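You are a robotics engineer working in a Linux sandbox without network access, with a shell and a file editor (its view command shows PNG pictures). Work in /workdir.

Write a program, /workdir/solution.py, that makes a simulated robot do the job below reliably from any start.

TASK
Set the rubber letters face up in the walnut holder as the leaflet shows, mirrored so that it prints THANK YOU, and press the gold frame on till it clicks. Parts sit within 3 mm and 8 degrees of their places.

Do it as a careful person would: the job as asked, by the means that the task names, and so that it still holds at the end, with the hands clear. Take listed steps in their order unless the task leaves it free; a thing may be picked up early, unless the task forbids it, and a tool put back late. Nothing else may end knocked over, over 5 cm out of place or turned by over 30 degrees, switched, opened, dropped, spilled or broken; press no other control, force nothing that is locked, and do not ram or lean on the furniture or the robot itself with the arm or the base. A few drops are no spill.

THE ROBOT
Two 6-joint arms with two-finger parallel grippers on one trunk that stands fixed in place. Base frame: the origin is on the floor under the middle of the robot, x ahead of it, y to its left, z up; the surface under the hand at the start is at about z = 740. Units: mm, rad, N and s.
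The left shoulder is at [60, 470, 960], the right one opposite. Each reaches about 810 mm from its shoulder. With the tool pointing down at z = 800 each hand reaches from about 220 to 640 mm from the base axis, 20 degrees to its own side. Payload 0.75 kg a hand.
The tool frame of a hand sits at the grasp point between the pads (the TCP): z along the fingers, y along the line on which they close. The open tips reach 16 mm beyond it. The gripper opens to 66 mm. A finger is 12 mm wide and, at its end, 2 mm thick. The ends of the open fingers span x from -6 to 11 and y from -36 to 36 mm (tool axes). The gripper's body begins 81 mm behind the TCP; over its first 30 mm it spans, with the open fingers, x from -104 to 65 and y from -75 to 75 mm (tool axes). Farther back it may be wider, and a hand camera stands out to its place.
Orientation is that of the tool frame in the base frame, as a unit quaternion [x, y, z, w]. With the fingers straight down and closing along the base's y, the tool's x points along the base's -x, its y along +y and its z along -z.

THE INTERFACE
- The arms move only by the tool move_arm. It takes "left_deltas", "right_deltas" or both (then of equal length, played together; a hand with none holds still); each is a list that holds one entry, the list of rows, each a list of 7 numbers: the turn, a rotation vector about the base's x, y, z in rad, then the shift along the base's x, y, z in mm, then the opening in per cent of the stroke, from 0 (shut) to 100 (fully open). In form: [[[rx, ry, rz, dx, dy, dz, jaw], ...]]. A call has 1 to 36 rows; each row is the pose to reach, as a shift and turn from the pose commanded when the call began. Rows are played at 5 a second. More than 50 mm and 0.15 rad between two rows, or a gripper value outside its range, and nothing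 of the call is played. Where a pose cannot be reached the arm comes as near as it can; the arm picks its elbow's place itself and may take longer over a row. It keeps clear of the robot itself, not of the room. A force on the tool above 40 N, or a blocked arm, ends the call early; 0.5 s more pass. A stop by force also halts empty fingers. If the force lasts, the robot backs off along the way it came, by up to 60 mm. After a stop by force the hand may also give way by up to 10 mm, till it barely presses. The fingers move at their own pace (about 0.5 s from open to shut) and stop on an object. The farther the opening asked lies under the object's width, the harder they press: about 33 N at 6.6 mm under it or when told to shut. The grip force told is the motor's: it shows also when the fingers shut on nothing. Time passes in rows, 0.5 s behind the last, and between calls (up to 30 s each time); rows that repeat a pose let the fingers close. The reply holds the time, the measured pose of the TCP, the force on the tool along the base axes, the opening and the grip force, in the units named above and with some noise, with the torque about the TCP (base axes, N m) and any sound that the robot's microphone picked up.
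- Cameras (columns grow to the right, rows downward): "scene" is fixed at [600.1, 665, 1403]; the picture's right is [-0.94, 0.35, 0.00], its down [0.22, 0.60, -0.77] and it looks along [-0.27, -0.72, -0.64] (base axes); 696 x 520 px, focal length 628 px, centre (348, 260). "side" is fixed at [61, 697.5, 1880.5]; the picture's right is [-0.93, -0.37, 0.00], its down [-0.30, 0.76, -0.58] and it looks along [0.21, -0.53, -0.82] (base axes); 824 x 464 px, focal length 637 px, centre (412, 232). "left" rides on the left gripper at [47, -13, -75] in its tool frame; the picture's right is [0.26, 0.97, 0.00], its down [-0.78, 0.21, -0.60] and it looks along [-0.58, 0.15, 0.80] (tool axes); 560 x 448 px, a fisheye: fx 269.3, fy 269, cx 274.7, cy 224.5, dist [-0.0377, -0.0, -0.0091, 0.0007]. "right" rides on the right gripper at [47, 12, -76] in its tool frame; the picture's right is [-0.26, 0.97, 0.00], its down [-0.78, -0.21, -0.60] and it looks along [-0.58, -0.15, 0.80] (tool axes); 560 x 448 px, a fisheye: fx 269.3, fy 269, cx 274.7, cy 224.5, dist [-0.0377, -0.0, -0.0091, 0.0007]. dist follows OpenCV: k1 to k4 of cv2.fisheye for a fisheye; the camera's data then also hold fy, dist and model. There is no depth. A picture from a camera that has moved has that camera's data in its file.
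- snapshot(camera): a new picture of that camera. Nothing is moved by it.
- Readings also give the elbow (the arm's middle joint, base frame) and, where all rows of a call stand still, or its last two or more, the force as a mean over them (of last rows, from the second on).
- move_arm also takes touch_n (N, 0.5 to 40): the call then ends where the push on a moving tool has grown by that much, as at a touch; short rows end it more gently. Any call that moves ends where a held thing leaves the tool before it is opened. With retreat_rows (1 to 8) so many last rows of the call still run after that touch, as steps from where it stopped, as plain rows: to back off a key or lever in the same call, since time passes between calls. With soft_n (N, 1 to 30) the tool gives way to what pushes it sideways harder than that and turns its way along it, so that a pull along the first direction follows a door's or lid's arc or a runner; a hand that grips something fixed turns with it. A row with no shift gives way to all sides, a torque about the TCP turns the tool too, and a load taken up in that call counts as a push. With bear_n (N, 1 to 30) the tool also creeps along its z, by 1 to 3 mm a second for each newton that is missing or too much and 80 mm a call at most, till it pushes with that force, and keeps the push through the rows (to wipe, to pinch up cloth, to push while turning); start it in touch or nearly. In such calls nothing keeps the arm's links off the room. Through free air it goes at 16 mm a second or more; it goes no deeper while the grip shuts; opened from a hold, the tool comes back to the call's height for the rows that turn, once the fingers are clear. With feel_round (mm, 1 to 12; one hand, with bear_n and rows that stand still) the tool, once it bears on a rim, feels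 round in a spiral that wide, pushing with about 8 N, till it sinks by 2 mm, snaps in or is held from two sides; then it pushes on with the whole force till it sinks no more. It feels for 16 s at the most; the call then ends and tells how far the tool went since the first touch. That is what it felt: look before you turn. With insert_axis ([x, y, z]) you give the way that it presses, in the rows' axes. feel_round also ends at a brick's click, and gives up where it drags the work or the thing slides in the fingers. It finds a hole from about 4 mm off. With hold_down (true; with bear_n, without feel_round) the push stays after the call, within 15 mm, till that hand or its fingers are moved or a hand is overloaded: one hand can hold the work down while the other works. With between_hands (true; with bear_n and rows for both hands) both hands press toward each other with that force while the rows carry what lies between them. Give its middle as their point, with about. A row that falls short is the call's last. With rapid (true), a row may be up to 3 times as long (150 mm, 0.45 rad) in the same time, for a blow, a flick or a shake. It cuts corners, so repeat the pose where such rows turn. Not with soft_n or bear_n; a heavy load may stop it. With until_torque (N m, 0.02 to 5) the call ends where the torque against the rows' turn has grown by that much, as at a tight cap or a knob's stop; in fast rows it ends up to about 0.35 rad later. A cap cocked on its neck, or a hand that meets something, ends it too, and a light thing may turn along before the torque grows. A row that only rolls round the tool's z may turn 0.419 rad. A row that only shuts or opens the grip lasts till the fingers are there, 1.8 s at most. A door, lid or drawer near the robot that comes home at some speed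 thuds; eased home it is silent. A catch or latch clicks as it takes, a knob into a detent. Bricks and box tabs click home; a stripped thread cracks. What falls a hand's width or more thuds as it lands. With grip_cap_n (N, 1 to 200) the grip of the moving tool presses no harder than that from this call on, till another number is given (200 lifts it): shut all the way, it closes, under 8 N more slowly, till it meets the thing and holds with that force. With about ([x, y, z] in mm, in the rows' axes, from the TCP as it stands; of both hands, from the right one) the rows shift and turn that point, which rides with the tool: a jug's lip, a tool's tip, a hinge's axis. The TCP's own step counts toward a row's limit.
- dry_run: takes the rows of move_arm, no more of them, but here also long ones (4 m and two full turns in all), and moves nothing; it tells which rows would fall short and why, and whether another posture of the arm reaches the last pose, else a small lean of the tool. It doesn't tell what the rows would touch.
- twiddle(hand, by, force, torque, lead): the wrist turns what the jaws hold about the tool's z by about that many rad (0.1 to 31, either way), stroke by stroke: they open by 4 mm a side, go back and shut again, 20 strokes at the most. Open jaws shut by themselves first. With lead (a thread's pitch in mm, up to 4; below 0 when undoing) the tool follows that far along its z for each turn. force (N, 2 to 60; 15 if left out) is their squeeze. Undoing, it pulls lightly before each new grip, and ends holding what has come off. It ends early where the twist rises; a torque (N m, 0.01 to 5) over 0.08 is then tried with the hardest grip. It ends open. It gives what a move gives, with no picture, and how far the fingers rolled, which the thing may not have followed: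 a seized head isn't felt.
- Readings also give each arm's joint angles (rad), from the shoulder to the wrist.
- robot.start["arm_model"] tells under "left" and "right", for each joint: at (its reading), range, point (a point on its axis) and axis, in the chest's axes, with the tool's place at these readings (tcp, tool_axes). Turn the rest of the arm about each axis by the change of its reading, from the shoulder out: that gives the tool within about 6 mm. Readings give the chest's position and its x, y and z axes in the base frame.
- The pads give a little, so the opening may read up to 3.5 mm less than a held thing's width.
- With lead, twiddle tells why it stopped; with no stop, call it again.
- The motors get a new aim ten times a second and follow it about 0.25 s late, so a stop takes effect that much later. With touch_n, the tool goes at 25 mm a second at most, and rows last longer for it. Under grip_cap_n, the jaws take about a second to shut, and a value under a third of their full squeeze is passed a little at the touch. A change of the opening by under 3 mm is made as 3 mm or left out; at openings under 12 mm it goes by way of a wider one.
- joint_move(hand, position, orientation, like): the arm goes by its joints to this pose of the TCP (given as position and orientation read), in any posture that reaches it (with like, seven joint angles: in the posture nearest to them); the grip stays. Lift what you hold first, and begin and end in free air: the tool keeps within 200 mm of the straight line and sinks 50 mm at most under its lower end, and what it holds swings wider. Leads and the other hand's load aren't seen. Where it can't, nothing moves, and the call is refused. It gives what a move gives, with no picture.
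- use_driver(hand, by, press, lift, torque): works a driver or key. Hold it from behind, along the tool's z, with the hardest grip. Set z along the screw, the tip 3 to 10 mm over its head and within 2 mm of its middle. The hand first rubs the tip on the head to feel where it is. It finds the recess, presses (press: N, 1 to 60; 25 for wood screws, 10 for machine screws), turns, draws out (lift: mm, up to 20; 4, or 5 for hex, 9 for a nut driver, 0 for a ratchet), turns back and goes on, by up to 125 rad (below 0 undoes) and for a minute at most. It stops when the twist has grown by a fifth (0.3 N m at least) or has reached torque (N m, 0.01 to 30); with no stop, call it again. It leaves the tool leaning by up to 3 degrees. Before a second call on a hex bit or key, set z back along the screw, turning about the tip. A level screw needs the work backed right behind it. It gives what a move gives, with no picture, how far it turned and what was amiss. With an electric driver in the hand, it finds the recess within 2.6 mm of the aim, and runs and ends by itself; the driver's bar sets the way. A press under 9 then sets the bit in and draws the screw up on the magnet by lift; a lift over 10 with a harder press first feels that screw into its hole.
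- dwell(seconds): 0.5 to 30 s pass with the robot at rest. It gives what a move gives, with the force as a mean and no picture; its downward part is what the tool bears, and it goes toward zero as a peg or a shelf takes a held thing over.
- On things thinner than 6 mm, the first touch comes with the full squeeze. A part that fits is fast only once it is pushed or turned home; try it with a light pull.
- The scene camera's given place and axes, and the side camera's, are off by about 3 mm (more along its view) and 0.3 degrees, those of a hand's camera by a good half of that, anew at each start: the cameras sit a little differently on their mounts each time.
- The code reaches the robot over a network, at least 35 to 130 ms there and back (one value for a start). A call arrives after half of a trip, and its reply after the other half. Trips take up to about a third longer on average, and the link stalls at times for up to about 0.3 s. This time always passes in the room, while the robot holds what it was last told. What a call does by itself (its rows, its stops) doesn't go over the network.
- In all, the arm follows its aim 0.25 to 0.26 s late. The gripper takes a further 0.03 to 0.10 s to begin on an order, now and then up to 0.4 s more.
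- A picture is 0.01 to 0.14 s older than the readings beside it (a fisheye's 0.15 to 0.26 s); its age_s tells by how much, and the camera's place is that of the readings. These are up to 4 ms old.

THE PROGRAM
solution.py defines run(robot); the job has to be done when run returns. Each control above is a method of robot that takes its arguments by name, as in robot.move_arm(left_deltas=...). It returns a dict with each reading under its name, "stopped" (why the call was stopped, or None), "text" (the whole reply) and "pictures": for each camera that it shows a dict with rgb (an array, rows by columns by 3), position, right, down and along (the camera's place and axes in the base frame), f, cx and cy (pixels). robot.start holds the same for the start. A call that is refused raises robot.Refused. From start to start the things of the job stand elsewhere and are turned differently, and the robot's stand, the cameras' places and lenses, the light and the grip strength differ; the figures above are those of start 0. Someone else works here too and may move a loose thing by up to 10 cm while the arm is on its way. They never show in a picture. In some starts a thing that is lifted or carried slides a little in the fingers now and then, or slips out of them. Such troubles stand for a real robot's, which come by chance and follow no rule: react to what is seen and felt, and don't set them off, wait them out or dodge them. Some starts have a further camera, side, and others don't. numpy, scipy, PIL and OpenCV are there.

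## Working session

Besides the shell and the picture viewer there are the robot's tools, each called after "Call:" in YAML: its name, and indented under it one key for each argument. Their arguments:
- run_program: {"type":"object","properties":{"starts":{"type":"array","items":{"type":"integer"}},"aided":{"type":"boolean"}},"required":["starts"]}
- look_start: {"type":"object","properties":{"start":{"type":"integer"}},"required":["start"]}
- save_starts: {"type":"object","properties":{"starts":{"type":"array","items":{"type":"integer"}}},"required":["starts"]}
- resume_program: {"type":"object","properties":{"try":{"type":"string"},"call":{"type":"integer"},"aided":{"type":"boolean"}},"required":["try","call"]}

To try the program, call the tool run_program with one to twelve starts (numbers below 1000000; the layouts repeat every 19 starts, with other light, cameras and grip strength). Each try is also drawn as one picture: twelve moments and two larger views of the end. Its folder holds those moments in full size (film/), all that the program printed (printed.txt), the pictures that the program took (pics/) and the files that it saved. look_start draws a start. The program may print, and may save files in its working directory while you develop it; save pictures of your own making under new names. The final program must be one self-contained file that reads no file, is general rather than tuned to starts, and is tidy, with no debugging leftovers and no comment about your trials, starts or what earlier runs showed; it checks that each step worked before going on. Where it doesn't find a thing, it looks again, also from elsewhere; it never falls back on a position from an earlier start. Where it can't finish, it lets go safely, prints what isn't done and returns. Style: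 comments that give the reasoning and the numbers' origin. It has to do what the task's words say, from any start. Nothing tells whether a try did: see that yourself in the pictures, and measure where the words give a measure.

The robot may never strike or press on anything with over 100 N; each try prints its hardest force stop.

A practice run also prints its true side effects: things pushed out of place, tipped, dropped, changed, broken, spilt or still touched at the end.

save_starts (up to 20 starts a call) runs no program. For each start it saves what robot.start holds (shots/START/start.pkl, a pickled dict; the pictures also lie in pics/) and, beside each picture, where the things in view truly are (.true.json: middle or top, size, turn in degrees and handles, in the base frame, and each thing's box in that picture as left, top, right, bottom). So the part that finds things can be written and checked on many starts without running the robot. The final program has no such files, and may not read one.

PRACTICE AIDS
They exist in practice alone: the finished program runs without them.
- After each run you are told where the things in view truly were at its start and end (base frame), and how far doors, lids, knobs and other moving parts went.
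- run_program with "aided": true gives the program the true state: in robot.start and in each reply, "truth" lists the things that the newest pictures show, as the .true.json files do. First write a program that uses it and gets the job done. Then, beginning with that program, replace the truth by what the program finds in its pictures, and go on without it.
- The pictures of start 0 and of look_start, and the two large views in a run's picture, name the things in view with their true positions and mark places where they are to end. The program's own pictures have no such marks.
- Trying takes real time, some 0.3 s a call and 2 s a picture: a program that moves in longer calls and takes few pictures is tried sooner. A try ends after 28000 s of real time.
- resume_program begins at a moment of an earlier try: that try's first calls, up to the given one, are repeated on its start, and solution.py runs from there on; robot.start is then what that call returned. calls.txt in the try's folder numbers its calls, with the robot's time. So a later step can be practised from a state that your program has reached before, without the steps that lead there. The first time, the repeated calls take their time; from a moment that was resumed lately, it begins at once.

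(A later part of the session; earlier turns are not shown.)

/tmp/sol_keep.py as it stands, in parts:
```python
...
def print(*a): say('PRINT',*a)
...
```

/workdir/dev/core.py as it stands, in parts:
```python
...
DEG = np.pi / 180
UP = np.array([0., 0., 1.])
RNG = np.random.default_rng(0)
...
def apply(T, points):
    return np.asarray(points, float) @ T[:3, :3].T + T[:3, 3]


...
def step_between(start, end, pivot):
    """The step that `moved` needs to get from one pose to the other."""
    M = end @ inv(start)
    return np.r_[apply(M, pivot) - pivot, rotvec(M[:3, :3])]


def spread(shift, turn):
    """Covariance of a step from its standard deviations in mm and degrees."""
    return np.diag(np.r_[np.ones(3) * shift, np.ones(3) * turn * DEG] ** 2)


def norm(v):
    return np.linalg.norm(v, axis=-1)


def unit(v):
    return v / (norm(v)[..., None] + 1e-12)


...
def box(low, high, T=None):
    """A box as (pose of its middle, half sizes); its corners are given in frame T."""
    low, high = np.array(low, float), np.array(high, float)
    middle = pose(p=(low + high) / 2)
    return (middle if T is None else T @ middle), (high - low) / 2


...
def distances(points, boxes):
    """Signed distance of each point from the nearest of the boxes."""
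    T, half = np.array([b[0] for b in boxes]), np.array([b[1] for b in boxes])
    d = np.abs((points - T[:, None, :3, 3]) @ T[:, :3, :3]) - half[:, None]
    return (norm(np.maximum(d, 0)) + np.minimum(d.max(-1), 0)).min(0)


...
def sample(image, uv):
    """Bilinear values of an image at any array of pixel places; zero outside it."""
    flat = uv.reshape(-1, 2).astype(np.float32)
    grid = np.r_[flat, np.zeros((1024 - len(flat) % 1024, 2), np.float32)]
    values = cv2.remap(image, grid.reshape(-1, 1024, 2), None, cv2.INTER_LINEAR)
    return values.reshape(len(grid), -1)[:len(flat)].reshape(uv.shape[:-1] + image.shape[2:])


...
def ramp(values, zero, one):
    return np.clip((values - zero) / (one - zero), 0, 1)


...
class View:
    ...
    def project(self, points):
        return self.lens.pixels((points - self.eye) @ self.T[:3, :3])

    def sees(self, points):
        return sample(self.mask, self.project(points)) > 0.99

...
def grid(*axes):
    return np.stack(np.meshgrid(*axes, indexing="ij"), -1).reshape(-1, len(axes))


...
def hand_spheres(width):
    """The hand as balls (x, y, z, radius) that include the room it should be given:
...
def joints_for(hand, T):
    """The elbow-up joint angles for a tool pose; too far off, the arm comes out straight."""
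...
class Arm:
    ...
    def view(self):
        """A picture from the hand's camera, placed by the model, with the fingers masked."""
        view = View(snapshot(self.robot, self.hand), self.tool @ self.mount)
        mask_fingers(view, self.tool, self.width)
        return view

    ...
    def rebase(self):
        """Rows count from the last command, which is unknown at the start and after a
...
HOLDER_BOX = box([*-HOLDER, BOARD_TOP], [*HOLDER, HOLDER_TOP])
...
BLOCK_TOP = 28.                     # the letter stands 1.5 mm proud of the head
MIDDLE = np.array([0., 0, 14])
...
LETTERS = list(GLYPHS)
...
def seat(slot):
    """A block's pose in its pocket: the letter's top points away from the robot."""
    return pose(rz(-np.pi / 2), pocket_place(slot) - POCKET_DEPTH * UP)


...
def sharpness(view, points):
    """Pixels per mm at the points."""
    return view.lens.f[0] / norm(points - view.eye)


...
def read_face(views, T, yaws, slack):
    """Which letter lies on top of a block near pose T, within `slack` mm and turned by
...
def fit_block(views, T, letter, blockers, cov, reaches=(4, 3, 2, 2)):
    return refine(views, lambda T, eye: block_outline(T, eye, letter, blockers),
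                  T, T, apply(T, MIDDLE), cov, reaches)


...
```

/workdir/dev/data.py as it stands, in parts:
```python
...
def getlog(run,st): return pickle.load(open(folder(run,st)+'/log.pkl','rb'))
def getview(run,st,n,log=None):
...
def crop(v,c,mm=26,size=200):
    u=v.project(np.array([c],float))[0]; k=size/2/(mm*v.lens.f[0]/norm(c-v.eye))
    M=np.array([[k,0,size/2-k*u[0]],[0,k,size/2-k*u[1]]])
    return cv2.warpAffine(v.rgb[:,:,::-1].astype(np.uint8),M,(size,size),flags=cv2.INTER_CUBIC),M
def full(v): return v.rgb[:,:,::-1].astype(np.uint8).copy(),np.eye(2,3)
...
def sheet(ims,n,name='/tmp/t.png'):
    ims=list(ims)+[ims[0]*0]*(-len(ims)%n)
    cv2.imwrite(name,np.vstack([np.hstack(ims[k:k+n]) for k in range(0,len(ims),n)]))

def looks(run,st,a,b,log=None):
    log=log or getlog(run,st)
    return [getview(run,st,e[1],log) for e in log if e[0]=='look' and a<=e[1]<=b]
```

```bash
cd /workdir/dev; cat > f4.py <<'E'
from data import *
import re,collections
L=[e for st in (12,3) for e in getlog('012',st) if e[0]=='lim']
print(collections.Counter(re.sub(r'[-\d.]+','#',e[3])[:90] for e in L))
B=[e for e in L if "robot's body" in e[3]]
for e in sorted(B,key=lambda e:e[1][2,3])[::2]:
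    T=e[1]; print(T[:3,3].round(),'z',T[:3,2],'y',T[:3,1],e[2],joints_for('right',T)[2].round(1))
E
python3 f4.py
```

```text
Counter({"right hand would fall short: row # (row #: the arm would meet the robot's body; short by #": 74, '': 16})
[ 256. -256.  755.] z [ 0.19 -0.35 -0.92] y [-0.34  0.85 -0.4 ] 100 2.2
[ 267. -110.  755.] z [ 0.36 -0.57 -0.74] y [-0.27  0.69 -0.67] 40 1.4
[ 275. -379.  755.] z [ 0.29 -0.64 -0.71] y [ 0.88  0.47 -0.06] 40 2.4
[ 253. -172.  755.] z [ 0.  0. -1.] y [0.96 0.28 0.  ] 100 2.1
[ 248. -246.  755.] z [-0.   -0.24 -0.97] y [-0.84  0.53 -0.13] 100 2.2
[249. -44. 755.] z [-0.01  0.09 -1.  ] y [0.88 0.48 0.04] 40 1.7
[249. -99. 755.] z [-0.04  0.22 -0.97] y [ 1.    0.06 -0.03] 40 2.0
[ 241. -302.  775.] z [ 0.  0. -1.] y [-0.81 -0.58  0.  ] 100 2.5
[ 242. -298.  775.] z [ 0.  0. -1.] y [-0.93  0.36  0.  ] 40 2.5
[263.  11. 775.] z [ 0.17  0.3  -0.94] y [-0.98  0.16 -0.13] 40 1.6
[ 239. -137.  775.] z [ 0.  0. -1.] y [-1.    0.09  0.  ] 100 2.0
[ 241. -306.  775.] z [ 0.  0. -1.] y [ 0.82 -0.58  0.  ] 100 2.5
[ 239. -233.  775.] z [ 0.  0. -1.] y [0.78 0.63 0.  ] 40 2.3
[280.  26. 775.] z [ 0.68  0.33 -0.66] y [-0.36  0.93  0.09] 100 1.7
[ 242. -197.  775.] z [ 0.  0. -1.] y [-0.96  0.29  0.  ] 100 2.2
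[ 234. -367.  800.] z [ 0.  0. -1.] y [ 0.81 -0.59  0.  ] 100 2.6
[234.  -3. 800.] z [ 0.  0. -1.] y [-0.87  0.49  0.  ] 40 1.4
[ 239. -113.  800.] z [ 0.09  0.24 -0.97] y [0.97 0.19 0.13] 40 2.1
[236. -69. 800.] z [ 0.  0. -1.] y [-0.91  0.4   0.  ] 40 1.7
[ 237. -145.  800.] z [ 0.09 -0.01 -1.  ] y [-0.78  0.63 -0.08] 40 2.0
[ 236. -340.  800.] z [ 0.  0. -1.] y [-0.93  0.37  0.  ] 100 2.6
[ 251. -382.  800.] z [ 0.09  0.67 -0.74] y [ 0.91 -0.35 -0.2 ] 40 2.7
[ 234. -294.  800.] z [ 0.  0. -1.] y [0.86 0.52 0.  ] 100 2.5
[ 236. -348.  800.] z [ 0.  0. -1.] y [ 0.89 -0.46  0.  ] 100 2.6
[ 198. -314.  800.] z [ 0.  0. -1.] y [0.03 1.   0.  ] 40 2.6
[ 196. -374.  800.] z [ 0.  0. -1.] y [-0.  1.  0.] 40 2.8
[ 220. -252.  830.] z [ 0.  0. -1.] y [ 0.97 -0.23  0.  ] 40 2.4
[ 224. -211.  830.] z [ 0.15 -0.2  -0.97] y [-0.74  0.63 -0.24] 40 2.2
[ 241. -403.  830.] z [ 0.41 -0.27 -0.87] y [-0.34  0.84 -0.42] 100 2.8
[ 229. -325.  830.] z [ 0.34 -0.2  -0.92] y [0.76 0.63 0.15] 100 2.6
[ 253. -215.  830.] z [ 0.6  -0.43 -0.67] y [ 0.4   0.89 -0.22] 100 2.1
[ 193. -112.  830.] z [ 0.22 -0.35 -0.91] y [ 0.14  0.94 -0.32] 40 1.7
[206. -22. 830.] z [-0.01  0.25 -0.97] y [0.38 0.9  0.23] 100 1.8
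[ 229. -393.  830.] z [ 0.28 -0.06 -0.96] y [0.44 0.9  0.07] 100 2.8
[ 194. -102.  830.] z [ 0.34 -0.45 -0.82] y [-0.28 -0.88  0.37] 100 1.6
[ 189. -379.  870.] z [ 0.  0. -1.] y [0.87 0.49 0.  ] 100 2.7
[ 179. -353.  870.] z [ 0.24  0.03 -0.97] y [0.12 0.99 0.06] 40 2.8
```

```bash
cd /workdir/dev; cat >> f4.py <<'E'
from scipy.optimize import least_squares
Ts=np.array([e[1] for e in B]); free=np.array([e[1] for e in L if not e[3]])
def gap(p,Ts):
    x0,z0,a,b,r1,c,r2,d,r3=p
    P=np.array([[0,a,b],[0,-a,b],[0,0,c],[0,0,d]]); r=np.array([r1,r1,r2,r3])
    W=np.einsum('nij,kj->nki',Ts[:,:3,:3],P)+Ts[:,None,:3,3]
    return (np.hypot(W[...,0]-x0,W[...,2]-z0)-r).min(1)
best=None
for k in range(40):
    p0=np.array([60,830,50,-90,120,-40,130,-150,140])+RNG.normal(size=9)*[30,30,10,20,10,20,10,20,10]
    f=least_squares(gap,p0,args=(Ts,),loss='soft_l1')
    if best is None or f.cost<best.cost: best=f
print(best.x,best.fun.std(),np.sort(best.fun)[[0,1,2,-3,-2,-1]],gap(best.x,free).min())
def g2(p,Ts):
    b=hand_spheres(40); b=b[b[:,0]>-40]
    W=np.einsum('nij,kj->nki',Ts[:,:3,:3],b[:,:3])+Ts[:,None,:3,3]
    return (np.hypot(W[...,0]-p[0],W[...,2]-p[1])-b[:,3]).min(1)-p[2]
f=least_squares(g2,[60,830,100],args=(Ts,)); print(f.x,f.fun.std(),np.sort(f.fun)[[0,1,2,-3,-2,-1]])
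E
python3 f4.py | tail -2
```

```text
[ 91.9  785.76  34.39 -46.29 127.88  30.05 113.24 -88.85 154.42] 12.650963571531467 [-17.35 -16.56 -10.87  41.74  45.78  58.42] -25.273304669362872
[201.73 869.38  -7.13] 7.870083914785484 [-10.18  -9.96  -9.4   20.33  21.41  28.68]
```

```bash
cd /workdir/dev; cat >> f4.py <<'E'
def g3(p,Ts,w,cut):
    b=hand_spheres(w); b=b[b[:,0]>cut]
    return np.array([(distances(apply(T,b[:,:3]),[box([-100,-900,500],[p[0],900,p[1]])])-b[:,3]).min() for T in Ts])-p[2]
for w in (40,66):
  for cut in (-40,-200):
    f=min((least_squares(g3,[150,z,10],args=(Ts,w,cut)) for z in (780,820,860)),key=lambda f:f.cost); print(w,cut,f.x,f.fun.std(),np.sort(f.fun)[[0,1,2,-3,-2,-1]],g3(f.x,free,w,cut).min())
def g4(p,Ts):
    P=np.array([[sx*p[3],sy*p[4],p[5]] for sx in (-1,1) for sy in (-1,1)]); Q=np.array([[sx*p[6],sy*p[7],16] for sx in (-1,1) for sy in (-1,1)])
    P=np.concatenate([np.linspace(P,Q,15).reshape(-1,3),np.linspace(P,P-[0,0,40],5).reshape(-1,3)])
    return np.array([distances(apply(T,P),[box([-100,-900,500],[p[0],900,p[1]])]).min() for T in Ts])-p[2]
f=min((least_squares(g4,[150,z,20,20,60,-70,8,35],args=(Ts,)) for z in (780,820,860)),key=lambda f:f.cost); print(f.x,f.fun.std(),np.sort(f.fun)[[0,1,2,-3,-2,-1]],g4(f.x,free).min())
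E
python3 f4.py | tail -5
```

```text
40 -40 [ 499.92 1146.16 -306.28] 8.494751068569101 [-12.35 -12.32 -12.29  20.08  20.81  29.07] 18.661011920794124
40 -200 [196.26 888.4  -35.85] 9.316274031622257 [-39.51 -22.14 -19.19  13.7   14.42  16.51] -7.165295253583594
66 -40 [245.59 914.49 -75.06] 12.3592807393954 [-23.91 -21.   -16.2   40.1   41.31  52.18] 3.998178197687153
66 -200 [173.87 850.   -10.19] 7.395328848861079 [-26.77 -18.03 -14.89  13.47  13.49  13.52] 3.7159661492616705
[ 423.4  1135.04 -258.12  100.44   82.12  -88.47  -25.93  -59.07] 1.9747031229162768 [-3.15 -3.05 -3.    4.34  5.58  6.95] -3.396162989622553
```

```bash
cd /workdir/dev; cat > f5.py <<'E'
from data import *
from scipy.optimize import least_squares
L=[e for st in (12,3) for e in getlog('012',st) if e[0]=='lim']
Ts=np.array([e[1] for e in L if e[3]]); free=np.array([e[1] for e in L if not e[3]])
def gap(p,Ts):
    S=p[2:].reshape(-1,4)
    S=np.concatenate([S*[1,s,1,1] for s in (1,-1)])
    W=np.einsum('nij,kj->nki',Ts[:,:3,:3],S[:,:3])+Ts[:,None,:3,3]
    return (np.hypot(W[...,0]-p[0],W[...,2]-p[1])-S[:,3]).min(1)
def res(p): return np.r_[gap(p,Ts),np.minimum(gap(p,free),0),0.003*(p-P0)]
for K in (2,3,4):
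  best=None
  for k in range(60):
    P0=np.r_[60,800,np.c_[RNG.normal(size=K)*15,RNG.uniform(0,70,K),RNG.uniform(-120,10,K),np.full(K,120)].ravel()]
    f=least_squares(res,P0,max_nfev=60)
    if best is None or f.cost<best.cost: best=f
  print(K,best.x.round(),gap(best.x,Ts).std().round(2),np.sort(gap(best.x,Ts))[[0,1,2,-3,-2,-1]])
E
python3 f5.py
```

```text
2 [188. 829. -19.   0. -85.  68.  14. -22.  18.  23.] 7.6 [-18.63 -15.93 -15.85  13.97  18.85  22.21]
3 [ 151.  824. -128.   -1. -115.   22.    1.  -25.  -76.   76.    9.   37.    9.   36.] 4.68 [-12.27 -10.89  -8.31   7.62   9.26  12.29]
4 [ 155.  820.    1.   24.  -77.   73.   -0.   38.  -27.   46.  -38.   -0. -144.  102.   12.   41.   22.   28.] 3.94 [-12.6  -10.65  -9.28   6.53   7.14  13.35]
```

```bash
cd /workdir/dev; cat > f5.py <<'E'
from data import *
from scipy.optimize import least_squares
L=[e for st in (12,3) for e in getlog('012',st) if e[0]=='lim']
Ts=np.array([e[1] for e in L if e[3]]); free=np.array([e[1] for e in L if not e[3]])
W_=np.array([e[2] for e in L if e[3]])
def bd(W,x0,z0):
    d=np.stack([W[...,0]-x0,W[...,2]-z0],-1); return norm(np.maximum(d,0))+np.minimum(d.max(-1),0)
def gap(p,Ts):
    # box: x0,z0, margin; hand: body box + finger wedge
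    x0,z0,m,xa,xb,hy,zb,tx,ty,wx,wy,wz,hx,hz=p
    P=np.array([[x,s*hy,zb] for x in (xa,xb) for s in (-1,1)])
    Q=np.array([[x,s*ty,16] for x in (-tx,tx) for s in (-1,1)]); V=np.array([[x,s*wy,wz] for x in (-wx,wx) for s in (-1,1)])
    P=np.concatenate([np.linspace(V,Q,12).reshape(-1,3),np.linspace(P,P-[0,0,30],5).reshape(-1,3),[[hx,y,hz] for y in (-15,15)]])
    W=np.einsum('nij,kj->nki',Ts[:,:3,:3],P)+Ts[:,None,:3,3]
    return bd(W,x0,z0).min(1)-m
def res(p): return np.r_[gap(p,Ts),np.minimum(gap(p,free),0),0.03*(p-P0)]
out=[]
for k in range(40):
    P0=np.array([150,830,20,-30,30,70,-81,8,36,22,55,-45,-80,-110])+RNG.normal(size=14)*[15,30,5,5,5,5,5,2,3,3,5,5,20,10]
    f=least_squares(res,P0,max_nfev=80); out.append((gap(f.x,Ts).std(),f.x))
for s,x in sorted(out,key=lambda o:o[0])[:3]: print(round(s,2),x.round(),np.sort(gap(x,Ts))[[0,1,2,-3,-2,-1]])
x=min(out,key=lambda o:o[0])[1]; g=gap(x,Ts)
for i in np.argsort(-abs(g))[:8]: T=Ts[i]; print(g[i].round(1),T[:3,3].round(),'x',T[:3,0],'z',T[:3,2],W_[i])
E
python3 f5.py
```

```text
2.79 [ 200.  860.   -9.  -32.   38.   17.  -64.   -2.   17.   16.   58.  -91.  -95. -118.] [-9.44 -6.18 -5.56  5.82  6.19  7.35]
2.82 [ 201.  864.  -12.  -25.   40.   19.  -66.    1.   20.   16.   61.  -90.  -99. -119.] [-9.38 -6.19 -5.65  6.07  6.11  7.55]
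3.09 [ 195.  859.   -8.  -46.   41.   21.  -66.    2.   17.   12.   63.  -79. -100. -120.] [-9.55 -6.49 -6.17  5.76  6.26  7.54]
-9.4 [ 230. -408.  775.] x [-0.95  0.29  0.08] z [ 0.09  0.53 -0.85] 40
7.4 [ 229. -393.  830.] x [-0.85  0.44 -0.28] z [ 0.28 -0.06 -0.96] 100
6.2 [ 256. -256.  755.] x [-0.92 -0.39 -0.04] z [ 0.19 -0.35 -0.92] 100
-6.2 [ 194. -102.  830.] x [ 0.9  -0.11  0.43] z [ 0.34 -0.45 -0.82] 100
5.8 [ 218. -399.  830.] x [-0.84  0.55  0.  ] z [ 0.    0.01 -1.  ] 100
-5.6 [280.  26. 775.] x [-0.64 -0.18 -0.74] z [ 0.68  0.33 -0.66] 100
5.2 [ 241. -403.  830.] x [-0.84 -0.47 -0.25] z [ 0.41 -0.27 -0.87] 100
-5.1 [ 213. -234.  830.] x [ 0.58 -0.52  0.62] z [ 0.33 -0.55 -0.77] 100
```

```bash
cd /workdir/dev; cat > c5.py <<'E'
from data import *
def info(sc,views,slot):
    T, letter = seat(slot), LETTERS[slot]
    top = apply(T, BLOCK_TOP * UP)
    views = sorted((view for view in views if view.sees(top + grid([-8, 8], [-8, 8], [0])).all()
                    and unit(view.eye - top)[2] > 0.5), key=lambda v: -sharpness(v, top))[:3]
    match, read, face = read_face(views, T, np.arange(4) * np.pi / 2, 2.5)
    fit = fit_block(views, T, letter, [HOLDER_BOX], spread([1, 1, 3], 3))
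    miss = step_between(T, fit.T, apply(T, MIDDLE))
    print(slot,[v.n for v in views],'%.2f'%match,read,'%.2f'%fit.share,miss[:3],miss[3:]/DEG,[round(float(read_face([v],T,np.arange(4)*np.pi/2,2.5)[0]),2) for v in views],[round(float(sharpness(v,top)),1) for v in views])
    return [crop(v,top,40,160)[0] for v in views]
ims=[]
for st,a,b,n in ((6,210,232,4),(6,265,286,4),(12,319,341,3)):
    V=looks('008',st,a,b)
    for s in range(n):
        i=info(None,V,s)
        if s==2: ims+=i
sheet(ims,9)
E
python3 c5.py; cat src/p5*.py
```

```text
0 [232] 0.97 T 0.85 [ 0.46 -0.01  0.14] [-0.17 -0.09 -0.16] [0.97] [1.8]
# ---------------------------------------------------------------- board and holder

BOARD_BOX = box([*-BOARD, 0], [*BOARD, BOARD_TOP])
HOLDER_BOX = box([*-HOLDER, BOARD_TOP], [*HOLDER, HOLDER_TOP])


def pocket_place(slot):
    """The middle of a pocket's mouth; slot 0 is at the robot's right."""
    return np.array([0, (slot - 4) * PITCH, HOLDER_TOP])


def rim(middle, half, kind, sense, gap, weight=1.):
    """A level rectangle's outline; sense is 1 where the feature is higher outside."""
    signs = np.array([[1, 1, 0], [-1, 1, 0], [-1, -1, 0], [1, -1, 0], [1, 1, 0]])
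    corners = middle + signs * np.r_[half, 0]
    return np.concatenate([edge(a, b, sense * unit(a + b - 2 * middle), kind, gap, weight)
                           for a, b in zip(corners, corners[1:])])


@functools.lru_cache(None)
def pocket_rim(slot):
    """An empty pocket is darker than the walnut round it."""
    return rim(pocket_place(slot), POCKET, BRIGHT, 1, 4, 0.7)


def ground_outline(eye, seated=(), blockers=()):
    """Board, holder and the letters in it as seen from the eye. Shadows blur foot edges."""
    outline = np.concatenate([
        box_outline([*-HOLDER, BOARD_TOP], [*HOLDER, HOLDER_TOP], eye, BRIGHT, 1, 4, 0.3, 0.5),
        box_outline([*-BOARD, 0], [*BOARD, BOARD_TOP], eye, WARM, -1, 8, 0.3),
        *(seated_face(slot) if slot in seated else pocket_rim(slot) for slot in range(9))])
    blockers = [(HOLDER_BOX[0], HOLDER_BOX[1] - 0.1), *blockers]
    return outline[~hidden(outline[:, POINT], eye, blockers)]


def find_board(picture):
    """The board's pose in the base frame; None if the picture does not show it."""
    view = View(picture, camera_pose(picture))
    tops = np.r_[rim(HOLDER_TOP * UP, HOLDER, BRIGHT, 1, 14, 2.),
                 rim(BOARD_TOP * UP, BOARD, WARM, -1, 24)]
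    places = grid(np.arange(280, 580, 7.), np.arange(-240, 240, 7.), [TABLE_Z])
    fits = []
    for T in sweep([view], tops, places, np.arange(-24, 25, 3) * DEG, 3):
        fits.append(fit_outline(view, lambda T, eye: ground_outline(apply(inv(T), eye)),
                                T, T[:3, 3], np.diag([6, 6, 3, 0.006, 0.006, 0.03]) ** 2))
    fit = max(fits, key=lambda f: f.share * f.seen)
    if fit.share < 0.4:
        return None
    yaw = np.arctan2(fit.T[1, 0], fit.T[0, 0])
    return pose(rz(yaw), [*fit.T[:2, 3], TABLE_Z])


def place_view(arm, view, seated, blockers):
    """Puts a hand's view right by the board and holder in it; tells if that worked."""
    def outline_at(T, eye):
        return ground_outline(apply(inv(T), eye), seated, blockers)

    start, pivot, cov = np.eye(4), arm.tool[:3, 3], arm.doubt()
    lost = np.trace(cov[:3, :3]) > 3 ** 2
    fit = refine([view], outline_at, start, start, pivot, cov)
    for attempt in range(6):
        if fit.share > 0.6 and (attempt > 2 or not lost):
            break
        other = fit_outline(view, outline_at, start, pivot, cov * (1 + attempt // 2))
        fit = max(fit, other, key=lambda f: f.share * f.seen)
    if fit.share < 0.45 or fit.seen < 15:
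        return False
    view.T = inv(fit.T) @ view.T
    arm.learn(view.T @ inv(arm.mount), fit.info)
    return True


# ---------------------------------------------------------------- leaflet and frame

SHEET_POSE = pose(ry(SHEET_LEAN), [0, 0, 6])    # its lower edge stands 6 mm above the table


def leaflet_outline():
    corners = apply(SHEET_POSE, [[0, -SHEET[0], 0], [0, SHEET[0], 0], [0, *SHEET],
                                 [0, -SHEET[0], SHEET[1]], [0, -SHEET[0], 0]])
    middle = corners[:4].mean(0)
    return np.concatenate([edge(a, b, unit(2 * middle - a - b), BRIGHT, 12)
                           for a, b in zip(corners, corners[1:])])


def find_leaflet(views):
    """The pose of the leaflet's lower edge, behind the board; None if it does not show."""
    outline = leaflet_outline()
    places = grid(np.arange(BOARD[0], 320, 7.), np.arange(-260, 260, 10.), [0.])
    cov = np.diag([8, 12, 2, 0.006, 0.006, 0.04]) ** 2
    fits = [refine(views, lambda T, eye: outline, T, T, T[:3, 3], cov, (8, 6, 4, 3, 2))
            for T in sweep(views, outline, places, np.arange(-21, 22, 3) * DEG, 4)]
    fit = max(fits, key=lambda f: f.share * f.seen)
    return fit.T if fit.share > 0.5 else None


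def frame_boxes(T, grow=0.):
    """The frame's two rails and its two ends, each as a plate and a skirt."""
    (x, y), (u, v), top = FRAME + grow, WINDOW - grow, FRAME_HEIGHT + grow
    parts = (([u, -y, top - 3], [x, y, top]), ([x - 3, -y, -grow], [x, y, top]),
             ([-x, v, top - 3], [x, y, top]), ([-x, y - 3, -grow], [x, y, top]))
    return [box(low, high, side) for side in (T, T @ pose(rz(np.pi))) for low, high in parts]


def frame_outline(T, eye, blockers=()):
    """The frame's own origin lies under its middle, level with the skirt's lower edge."""
    outline = np.r_[
        box_outline([*-FRAME, 0], [*FRAME, FRAME_HEIGHT], apply(inv(T), eye), ANY, 1, 4, 0.4, 0.7),
        rim(FRAME_HEIGHT * UP, WINDOW, ANY, 1, 4)]
    return outline[~hidden(apply(T, outline[:, POINT]), eye, blockers)]


def find_frame(views):
    """The best fit of the frame, lying flat on the board."""
    tops = np.r_[rim(FRAME_HEIGHT * UP, FRAME, GOLD, -1, 14),
                 rim(FRAME_HEIGHT * UP, WINDOW, GOLD, 1, 14)]
    places = grid(np.arange(-150, 180, 5.), np.arange(-200, 201, 8.), [BOARD_TOP])
    cov = np.diag([4, 6, 1, 0.006, 0.006, 0.04]) ** 2
    fits = [refine(views, frame_outline, T, T, T[:3, 3], cov, (6, 4, 3, 2))
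            for T in sweep(views, tops, places, np.arange(-30, 31, 3) * DEG, 3)]
    return max(fits, key=lambda f: f.share * f.seen)Traceback (most recent call last):
  File "/workdir/dev/c5.py", line 16, in <module>
    i=info(None,V,s)
  File "/workdir/dev/c5.py", line 7, in info
    match, read, face = read_face(views, T, np.arange(4) * np.pi / 2, 2.5)
                        ~~~~~~~~~^^^^^^^^^^^^^^^^^^^^^^^^^^^^^^^^^^^^^^^^^
  File "/workdir/dev/core.py", line 1115, in read_face
    if match.max() > best[0]:
       ^^^^^^^^^
AttributeError: 'int' object has no attribute 'max'
```

View /tmp/t.png

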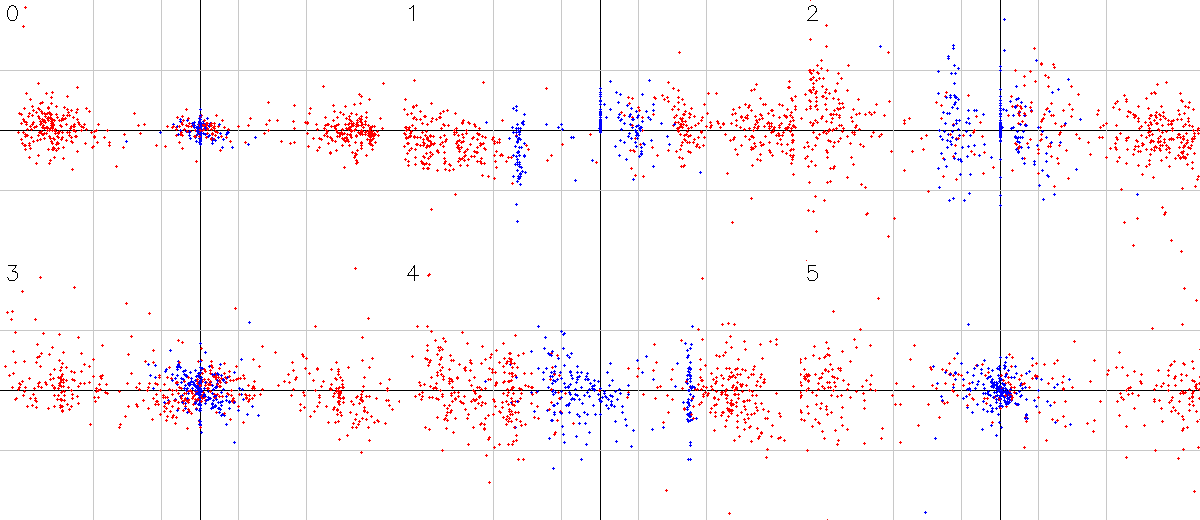

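```bash
cd /workdir/dev
cat > c6.py <<'E'
from data import *
def bar_height(view,T):
    ys=np.arange(-8,8.1,0.25); out=[]
    for xs in ([-1,0,1],[-4.5,-4,-3.5,3.5,4,4.5]):
        g=sample(view.rgb,view.project(apply(T,grid(xs,ys,[BLOCK_TOP-0.7])))).mean(-1).reshape(len(xs),-1).mean(0)
        d=ramp(g,g.min()*.3+g.max()*.7,g.min()*.7+g.max()*.3)
        out.append(d@ys/d.sum())
    return out[0]-out[1]
for st in (12,6,2,4):
    log=getlog('008',st); res=[]
    for e in log:
        if e[0]!='look' or e[1]>260: continue
        H=[T for l,T in e[13] if l=='H']
        if not H and e[8] is None: continue
        if not H: continue
        v=getview('008',st,e[1],log); T=H[0]; top=apply(T,28*UP)
        if not v.sees(top+grid([-9,9],[-9,9],[0])).all() or unit(v.eye-top)[2]<0.6 or len(res)>7 and sharpness(v,top)<2: continue
        f=fit_block([v],T,'H',[],spread(1.5,2))
        tr=v.truth['letter h block']; yaw=[x for k,x in tr.items() if 'turn' in k][0]
        s=np.sign(np.cos(np.arctan2(T[1,0],T[0,0])-yaw*DEG))
        res.append('%.1f:%+.2f'%(sharpness(v,top),s*bar_height(v,f.T)))
    print(st,res)
E
python3 c6.py
```

```text
Traceback (most recent call last):
  File "/workdir/dev/c6.py", line 19, in <module>
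    tr=v.truth['letter h block']; yaw=[x for k,x in tr.items() if 'turn' in k][0]
                                      ~~~~~~~~~~~~~~~~~~~~~~~~~~~~~~~~~~~~~~~~^^^
IndexError: list index out of range
```

```bash
cd /workdir/dev; python3 -c "
from data import *
print([e for e in getlog('008',12) if e[0]=='look'][3][9]['letter h block'])"; sed -i "s/yaw=\[x for k,x in tr.items() if 'turn' in k\]\[0\]/yaw=[x for k,x in tr.items() if 'turn' in k or 'yaw' in k][0]/" c6.py; python3 c6.py
```

```text
{'name': 'letter h block', 'centre': [404.0, -310.0, 764.0], 'size': [18.0, 24.0, 28.0], 'yaw': 95.0, 'tilt': 0, 'foot_top_z': [750.0, 778.0]}
12 ['1.3:+0.27', '1.3:+0.16', '1.2:+0.15', '1.3:+0.12', '1.4:+0.20', '1.5:+0.19', '1.2:+0.16', '1.4:+0.30', '2.3:+0.19']
6 ['1.5:+0.22', '1.2:+0.24', '1.5:+0.31', '1.2:+0.30', '1.2:+0.24', '2.3:+0.33']
2 ['1.4:+0.29', '1.2:+0.54', '2.3:+0.36', '2.4:+0.38', '2.4:+0.23', '2.3:+0.25', '1.5:+0.37', '2.4:+0.28', '2.4:+0.27']
4 ['2.3:+0.34']
```

```bash
cd /workdir/dev; cat src/p2*.py | sed -n 1,329p | grep -n "^def \|^class \|    def \|\"\"\"" | cut -c1-150; grep -n "ramp" -A4 src/p2*.py | head -12
```

```text
13:def sample(image, uv):
14:    """Bilinear values of an image at any array of pixel places; zero outside it."""
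21:def blur(image, sigma):
25:def ramp(values, zero, one):
29:def slopes(image):
33:class Lens:
34:    """Maps between points in a camera's frame and its pixels."""
36:    def __init__(self, picture):
42:    def stretch(self, theta):
46:    def pixels(self, X):
53:    def rays(self, uv):
62:    def frame_mask(self):
63:        """The pixels that show the room: a fisheye's picture is a disc."""
72:def camera_pose(picture):
77:def beyond_board(points):
81:class View:
82:    """A picture, the pose T of its camera, and a mask of the pixels that count."""
84:    def __init__(self, picture, T):
94:    def eye(self):
97:    def project(self, points):
100:    def sees(self, points):
103:    def on_plane(self, uv, z):
108:    def pale(self):
109:        """How much each pixel has a block's colour. In red over blue, the blocks lie 0.2
110:        to 0.6 of the way from table to board; a glaring one outshines the table."""
128:    def field(self, kind, sigma):
129:        """Edge vectors of one kind, about 1 long on a clear edge, spread over sigma
130:        pixels. For ANY the angle is doubled, so that the sense drops out."""
155:def edge(a, b, side, kind, gap, weight=1., trim=1.2):
156:    """Samples about `gap` apart from a to b, kept `trim` away from the corners."""
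165:def box_outline(low, high, eye, kind, sense, gap, foot=1., crease=0.):
166:    """The silhouette of a box; sense is 1 where the feature is higher outside. Its
167:    foot edges, and the creases under its lit top, get weights of their own."""
186:def linearise(view, outline, T, pivot):
187:    """Pixels, their normals, their derivatives by a step of T, and pixels per mm."""
198:def response(view, uv, normal, kind, sigma):
199:    """How well the picture's edges agree with samples of one kind, from 0 to 1."""
206:def search(view, outline_at, start, pivot, cov, sigmas=(8, 5, 3, 2), count=600):
207:    """The pose near `start` whose outline best meets the picture's edges: random
208:    steps drawn from cov, the best of which are bred on ever sharper edges."""
241:def agreement(view, outline, R, places, sigma):
242:    """For each place, the weight of the outline, turned by R, that meets an edge there."""
255:def grid(*axes):
259:def sweep(views, outline, places, yaws, sigma, count=4):
260:    """The level poses, of all these, at which an outline fits best: at most one for
261:    each yaw, the best first."""
269:def find_edges(view, uv, normal, kinds, reach):
270:    """Offset along each normal to the nearest fitting edge, and its clarity (0 to 1)."""
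292:class Fit:
293:    """A fitted pose T; `info` is what the pictures tell about a step from it, `seen`
294:    the weight of the outline in view and `share` the part of that found there."""
296:    def __init__(self, T, info, seen, share):
300:def refine(views, outline_at, T, start, pivot, cov, reaches=(4, 3, 2, 2)):
301:    """Robust least squares from T on edges found to a fraction of a pixel, with a
302:    prior of covariance cov about `start`."""
327:def fit_outline(view, outline_at, start, pivot, cov, sigmas=(8, 5, 3, 2), count=300):
25:def ramp(values, zero, one):
26-    return np.clip((values - zero) / (one - zero), 0, 1)
27-
28-
29-def slopes(image):
--
123:        floor = ramp(beyond_board(self.on_plane(pixels, 0)), 20, 30)
124:        floor = cv2.resize(floor, tuple(self.lens.size)) * ramp(red, 0.35, 0.55)
125:        return np.float32(np.maximum(ramp(warm, 0.08, 0.17), ramp(bright, 0.1, 0.2))
126:                          * ramp(warm, 0.76, 0.6) * (1 - floor))
127-
128-    def field(self, kind, sigma):
```

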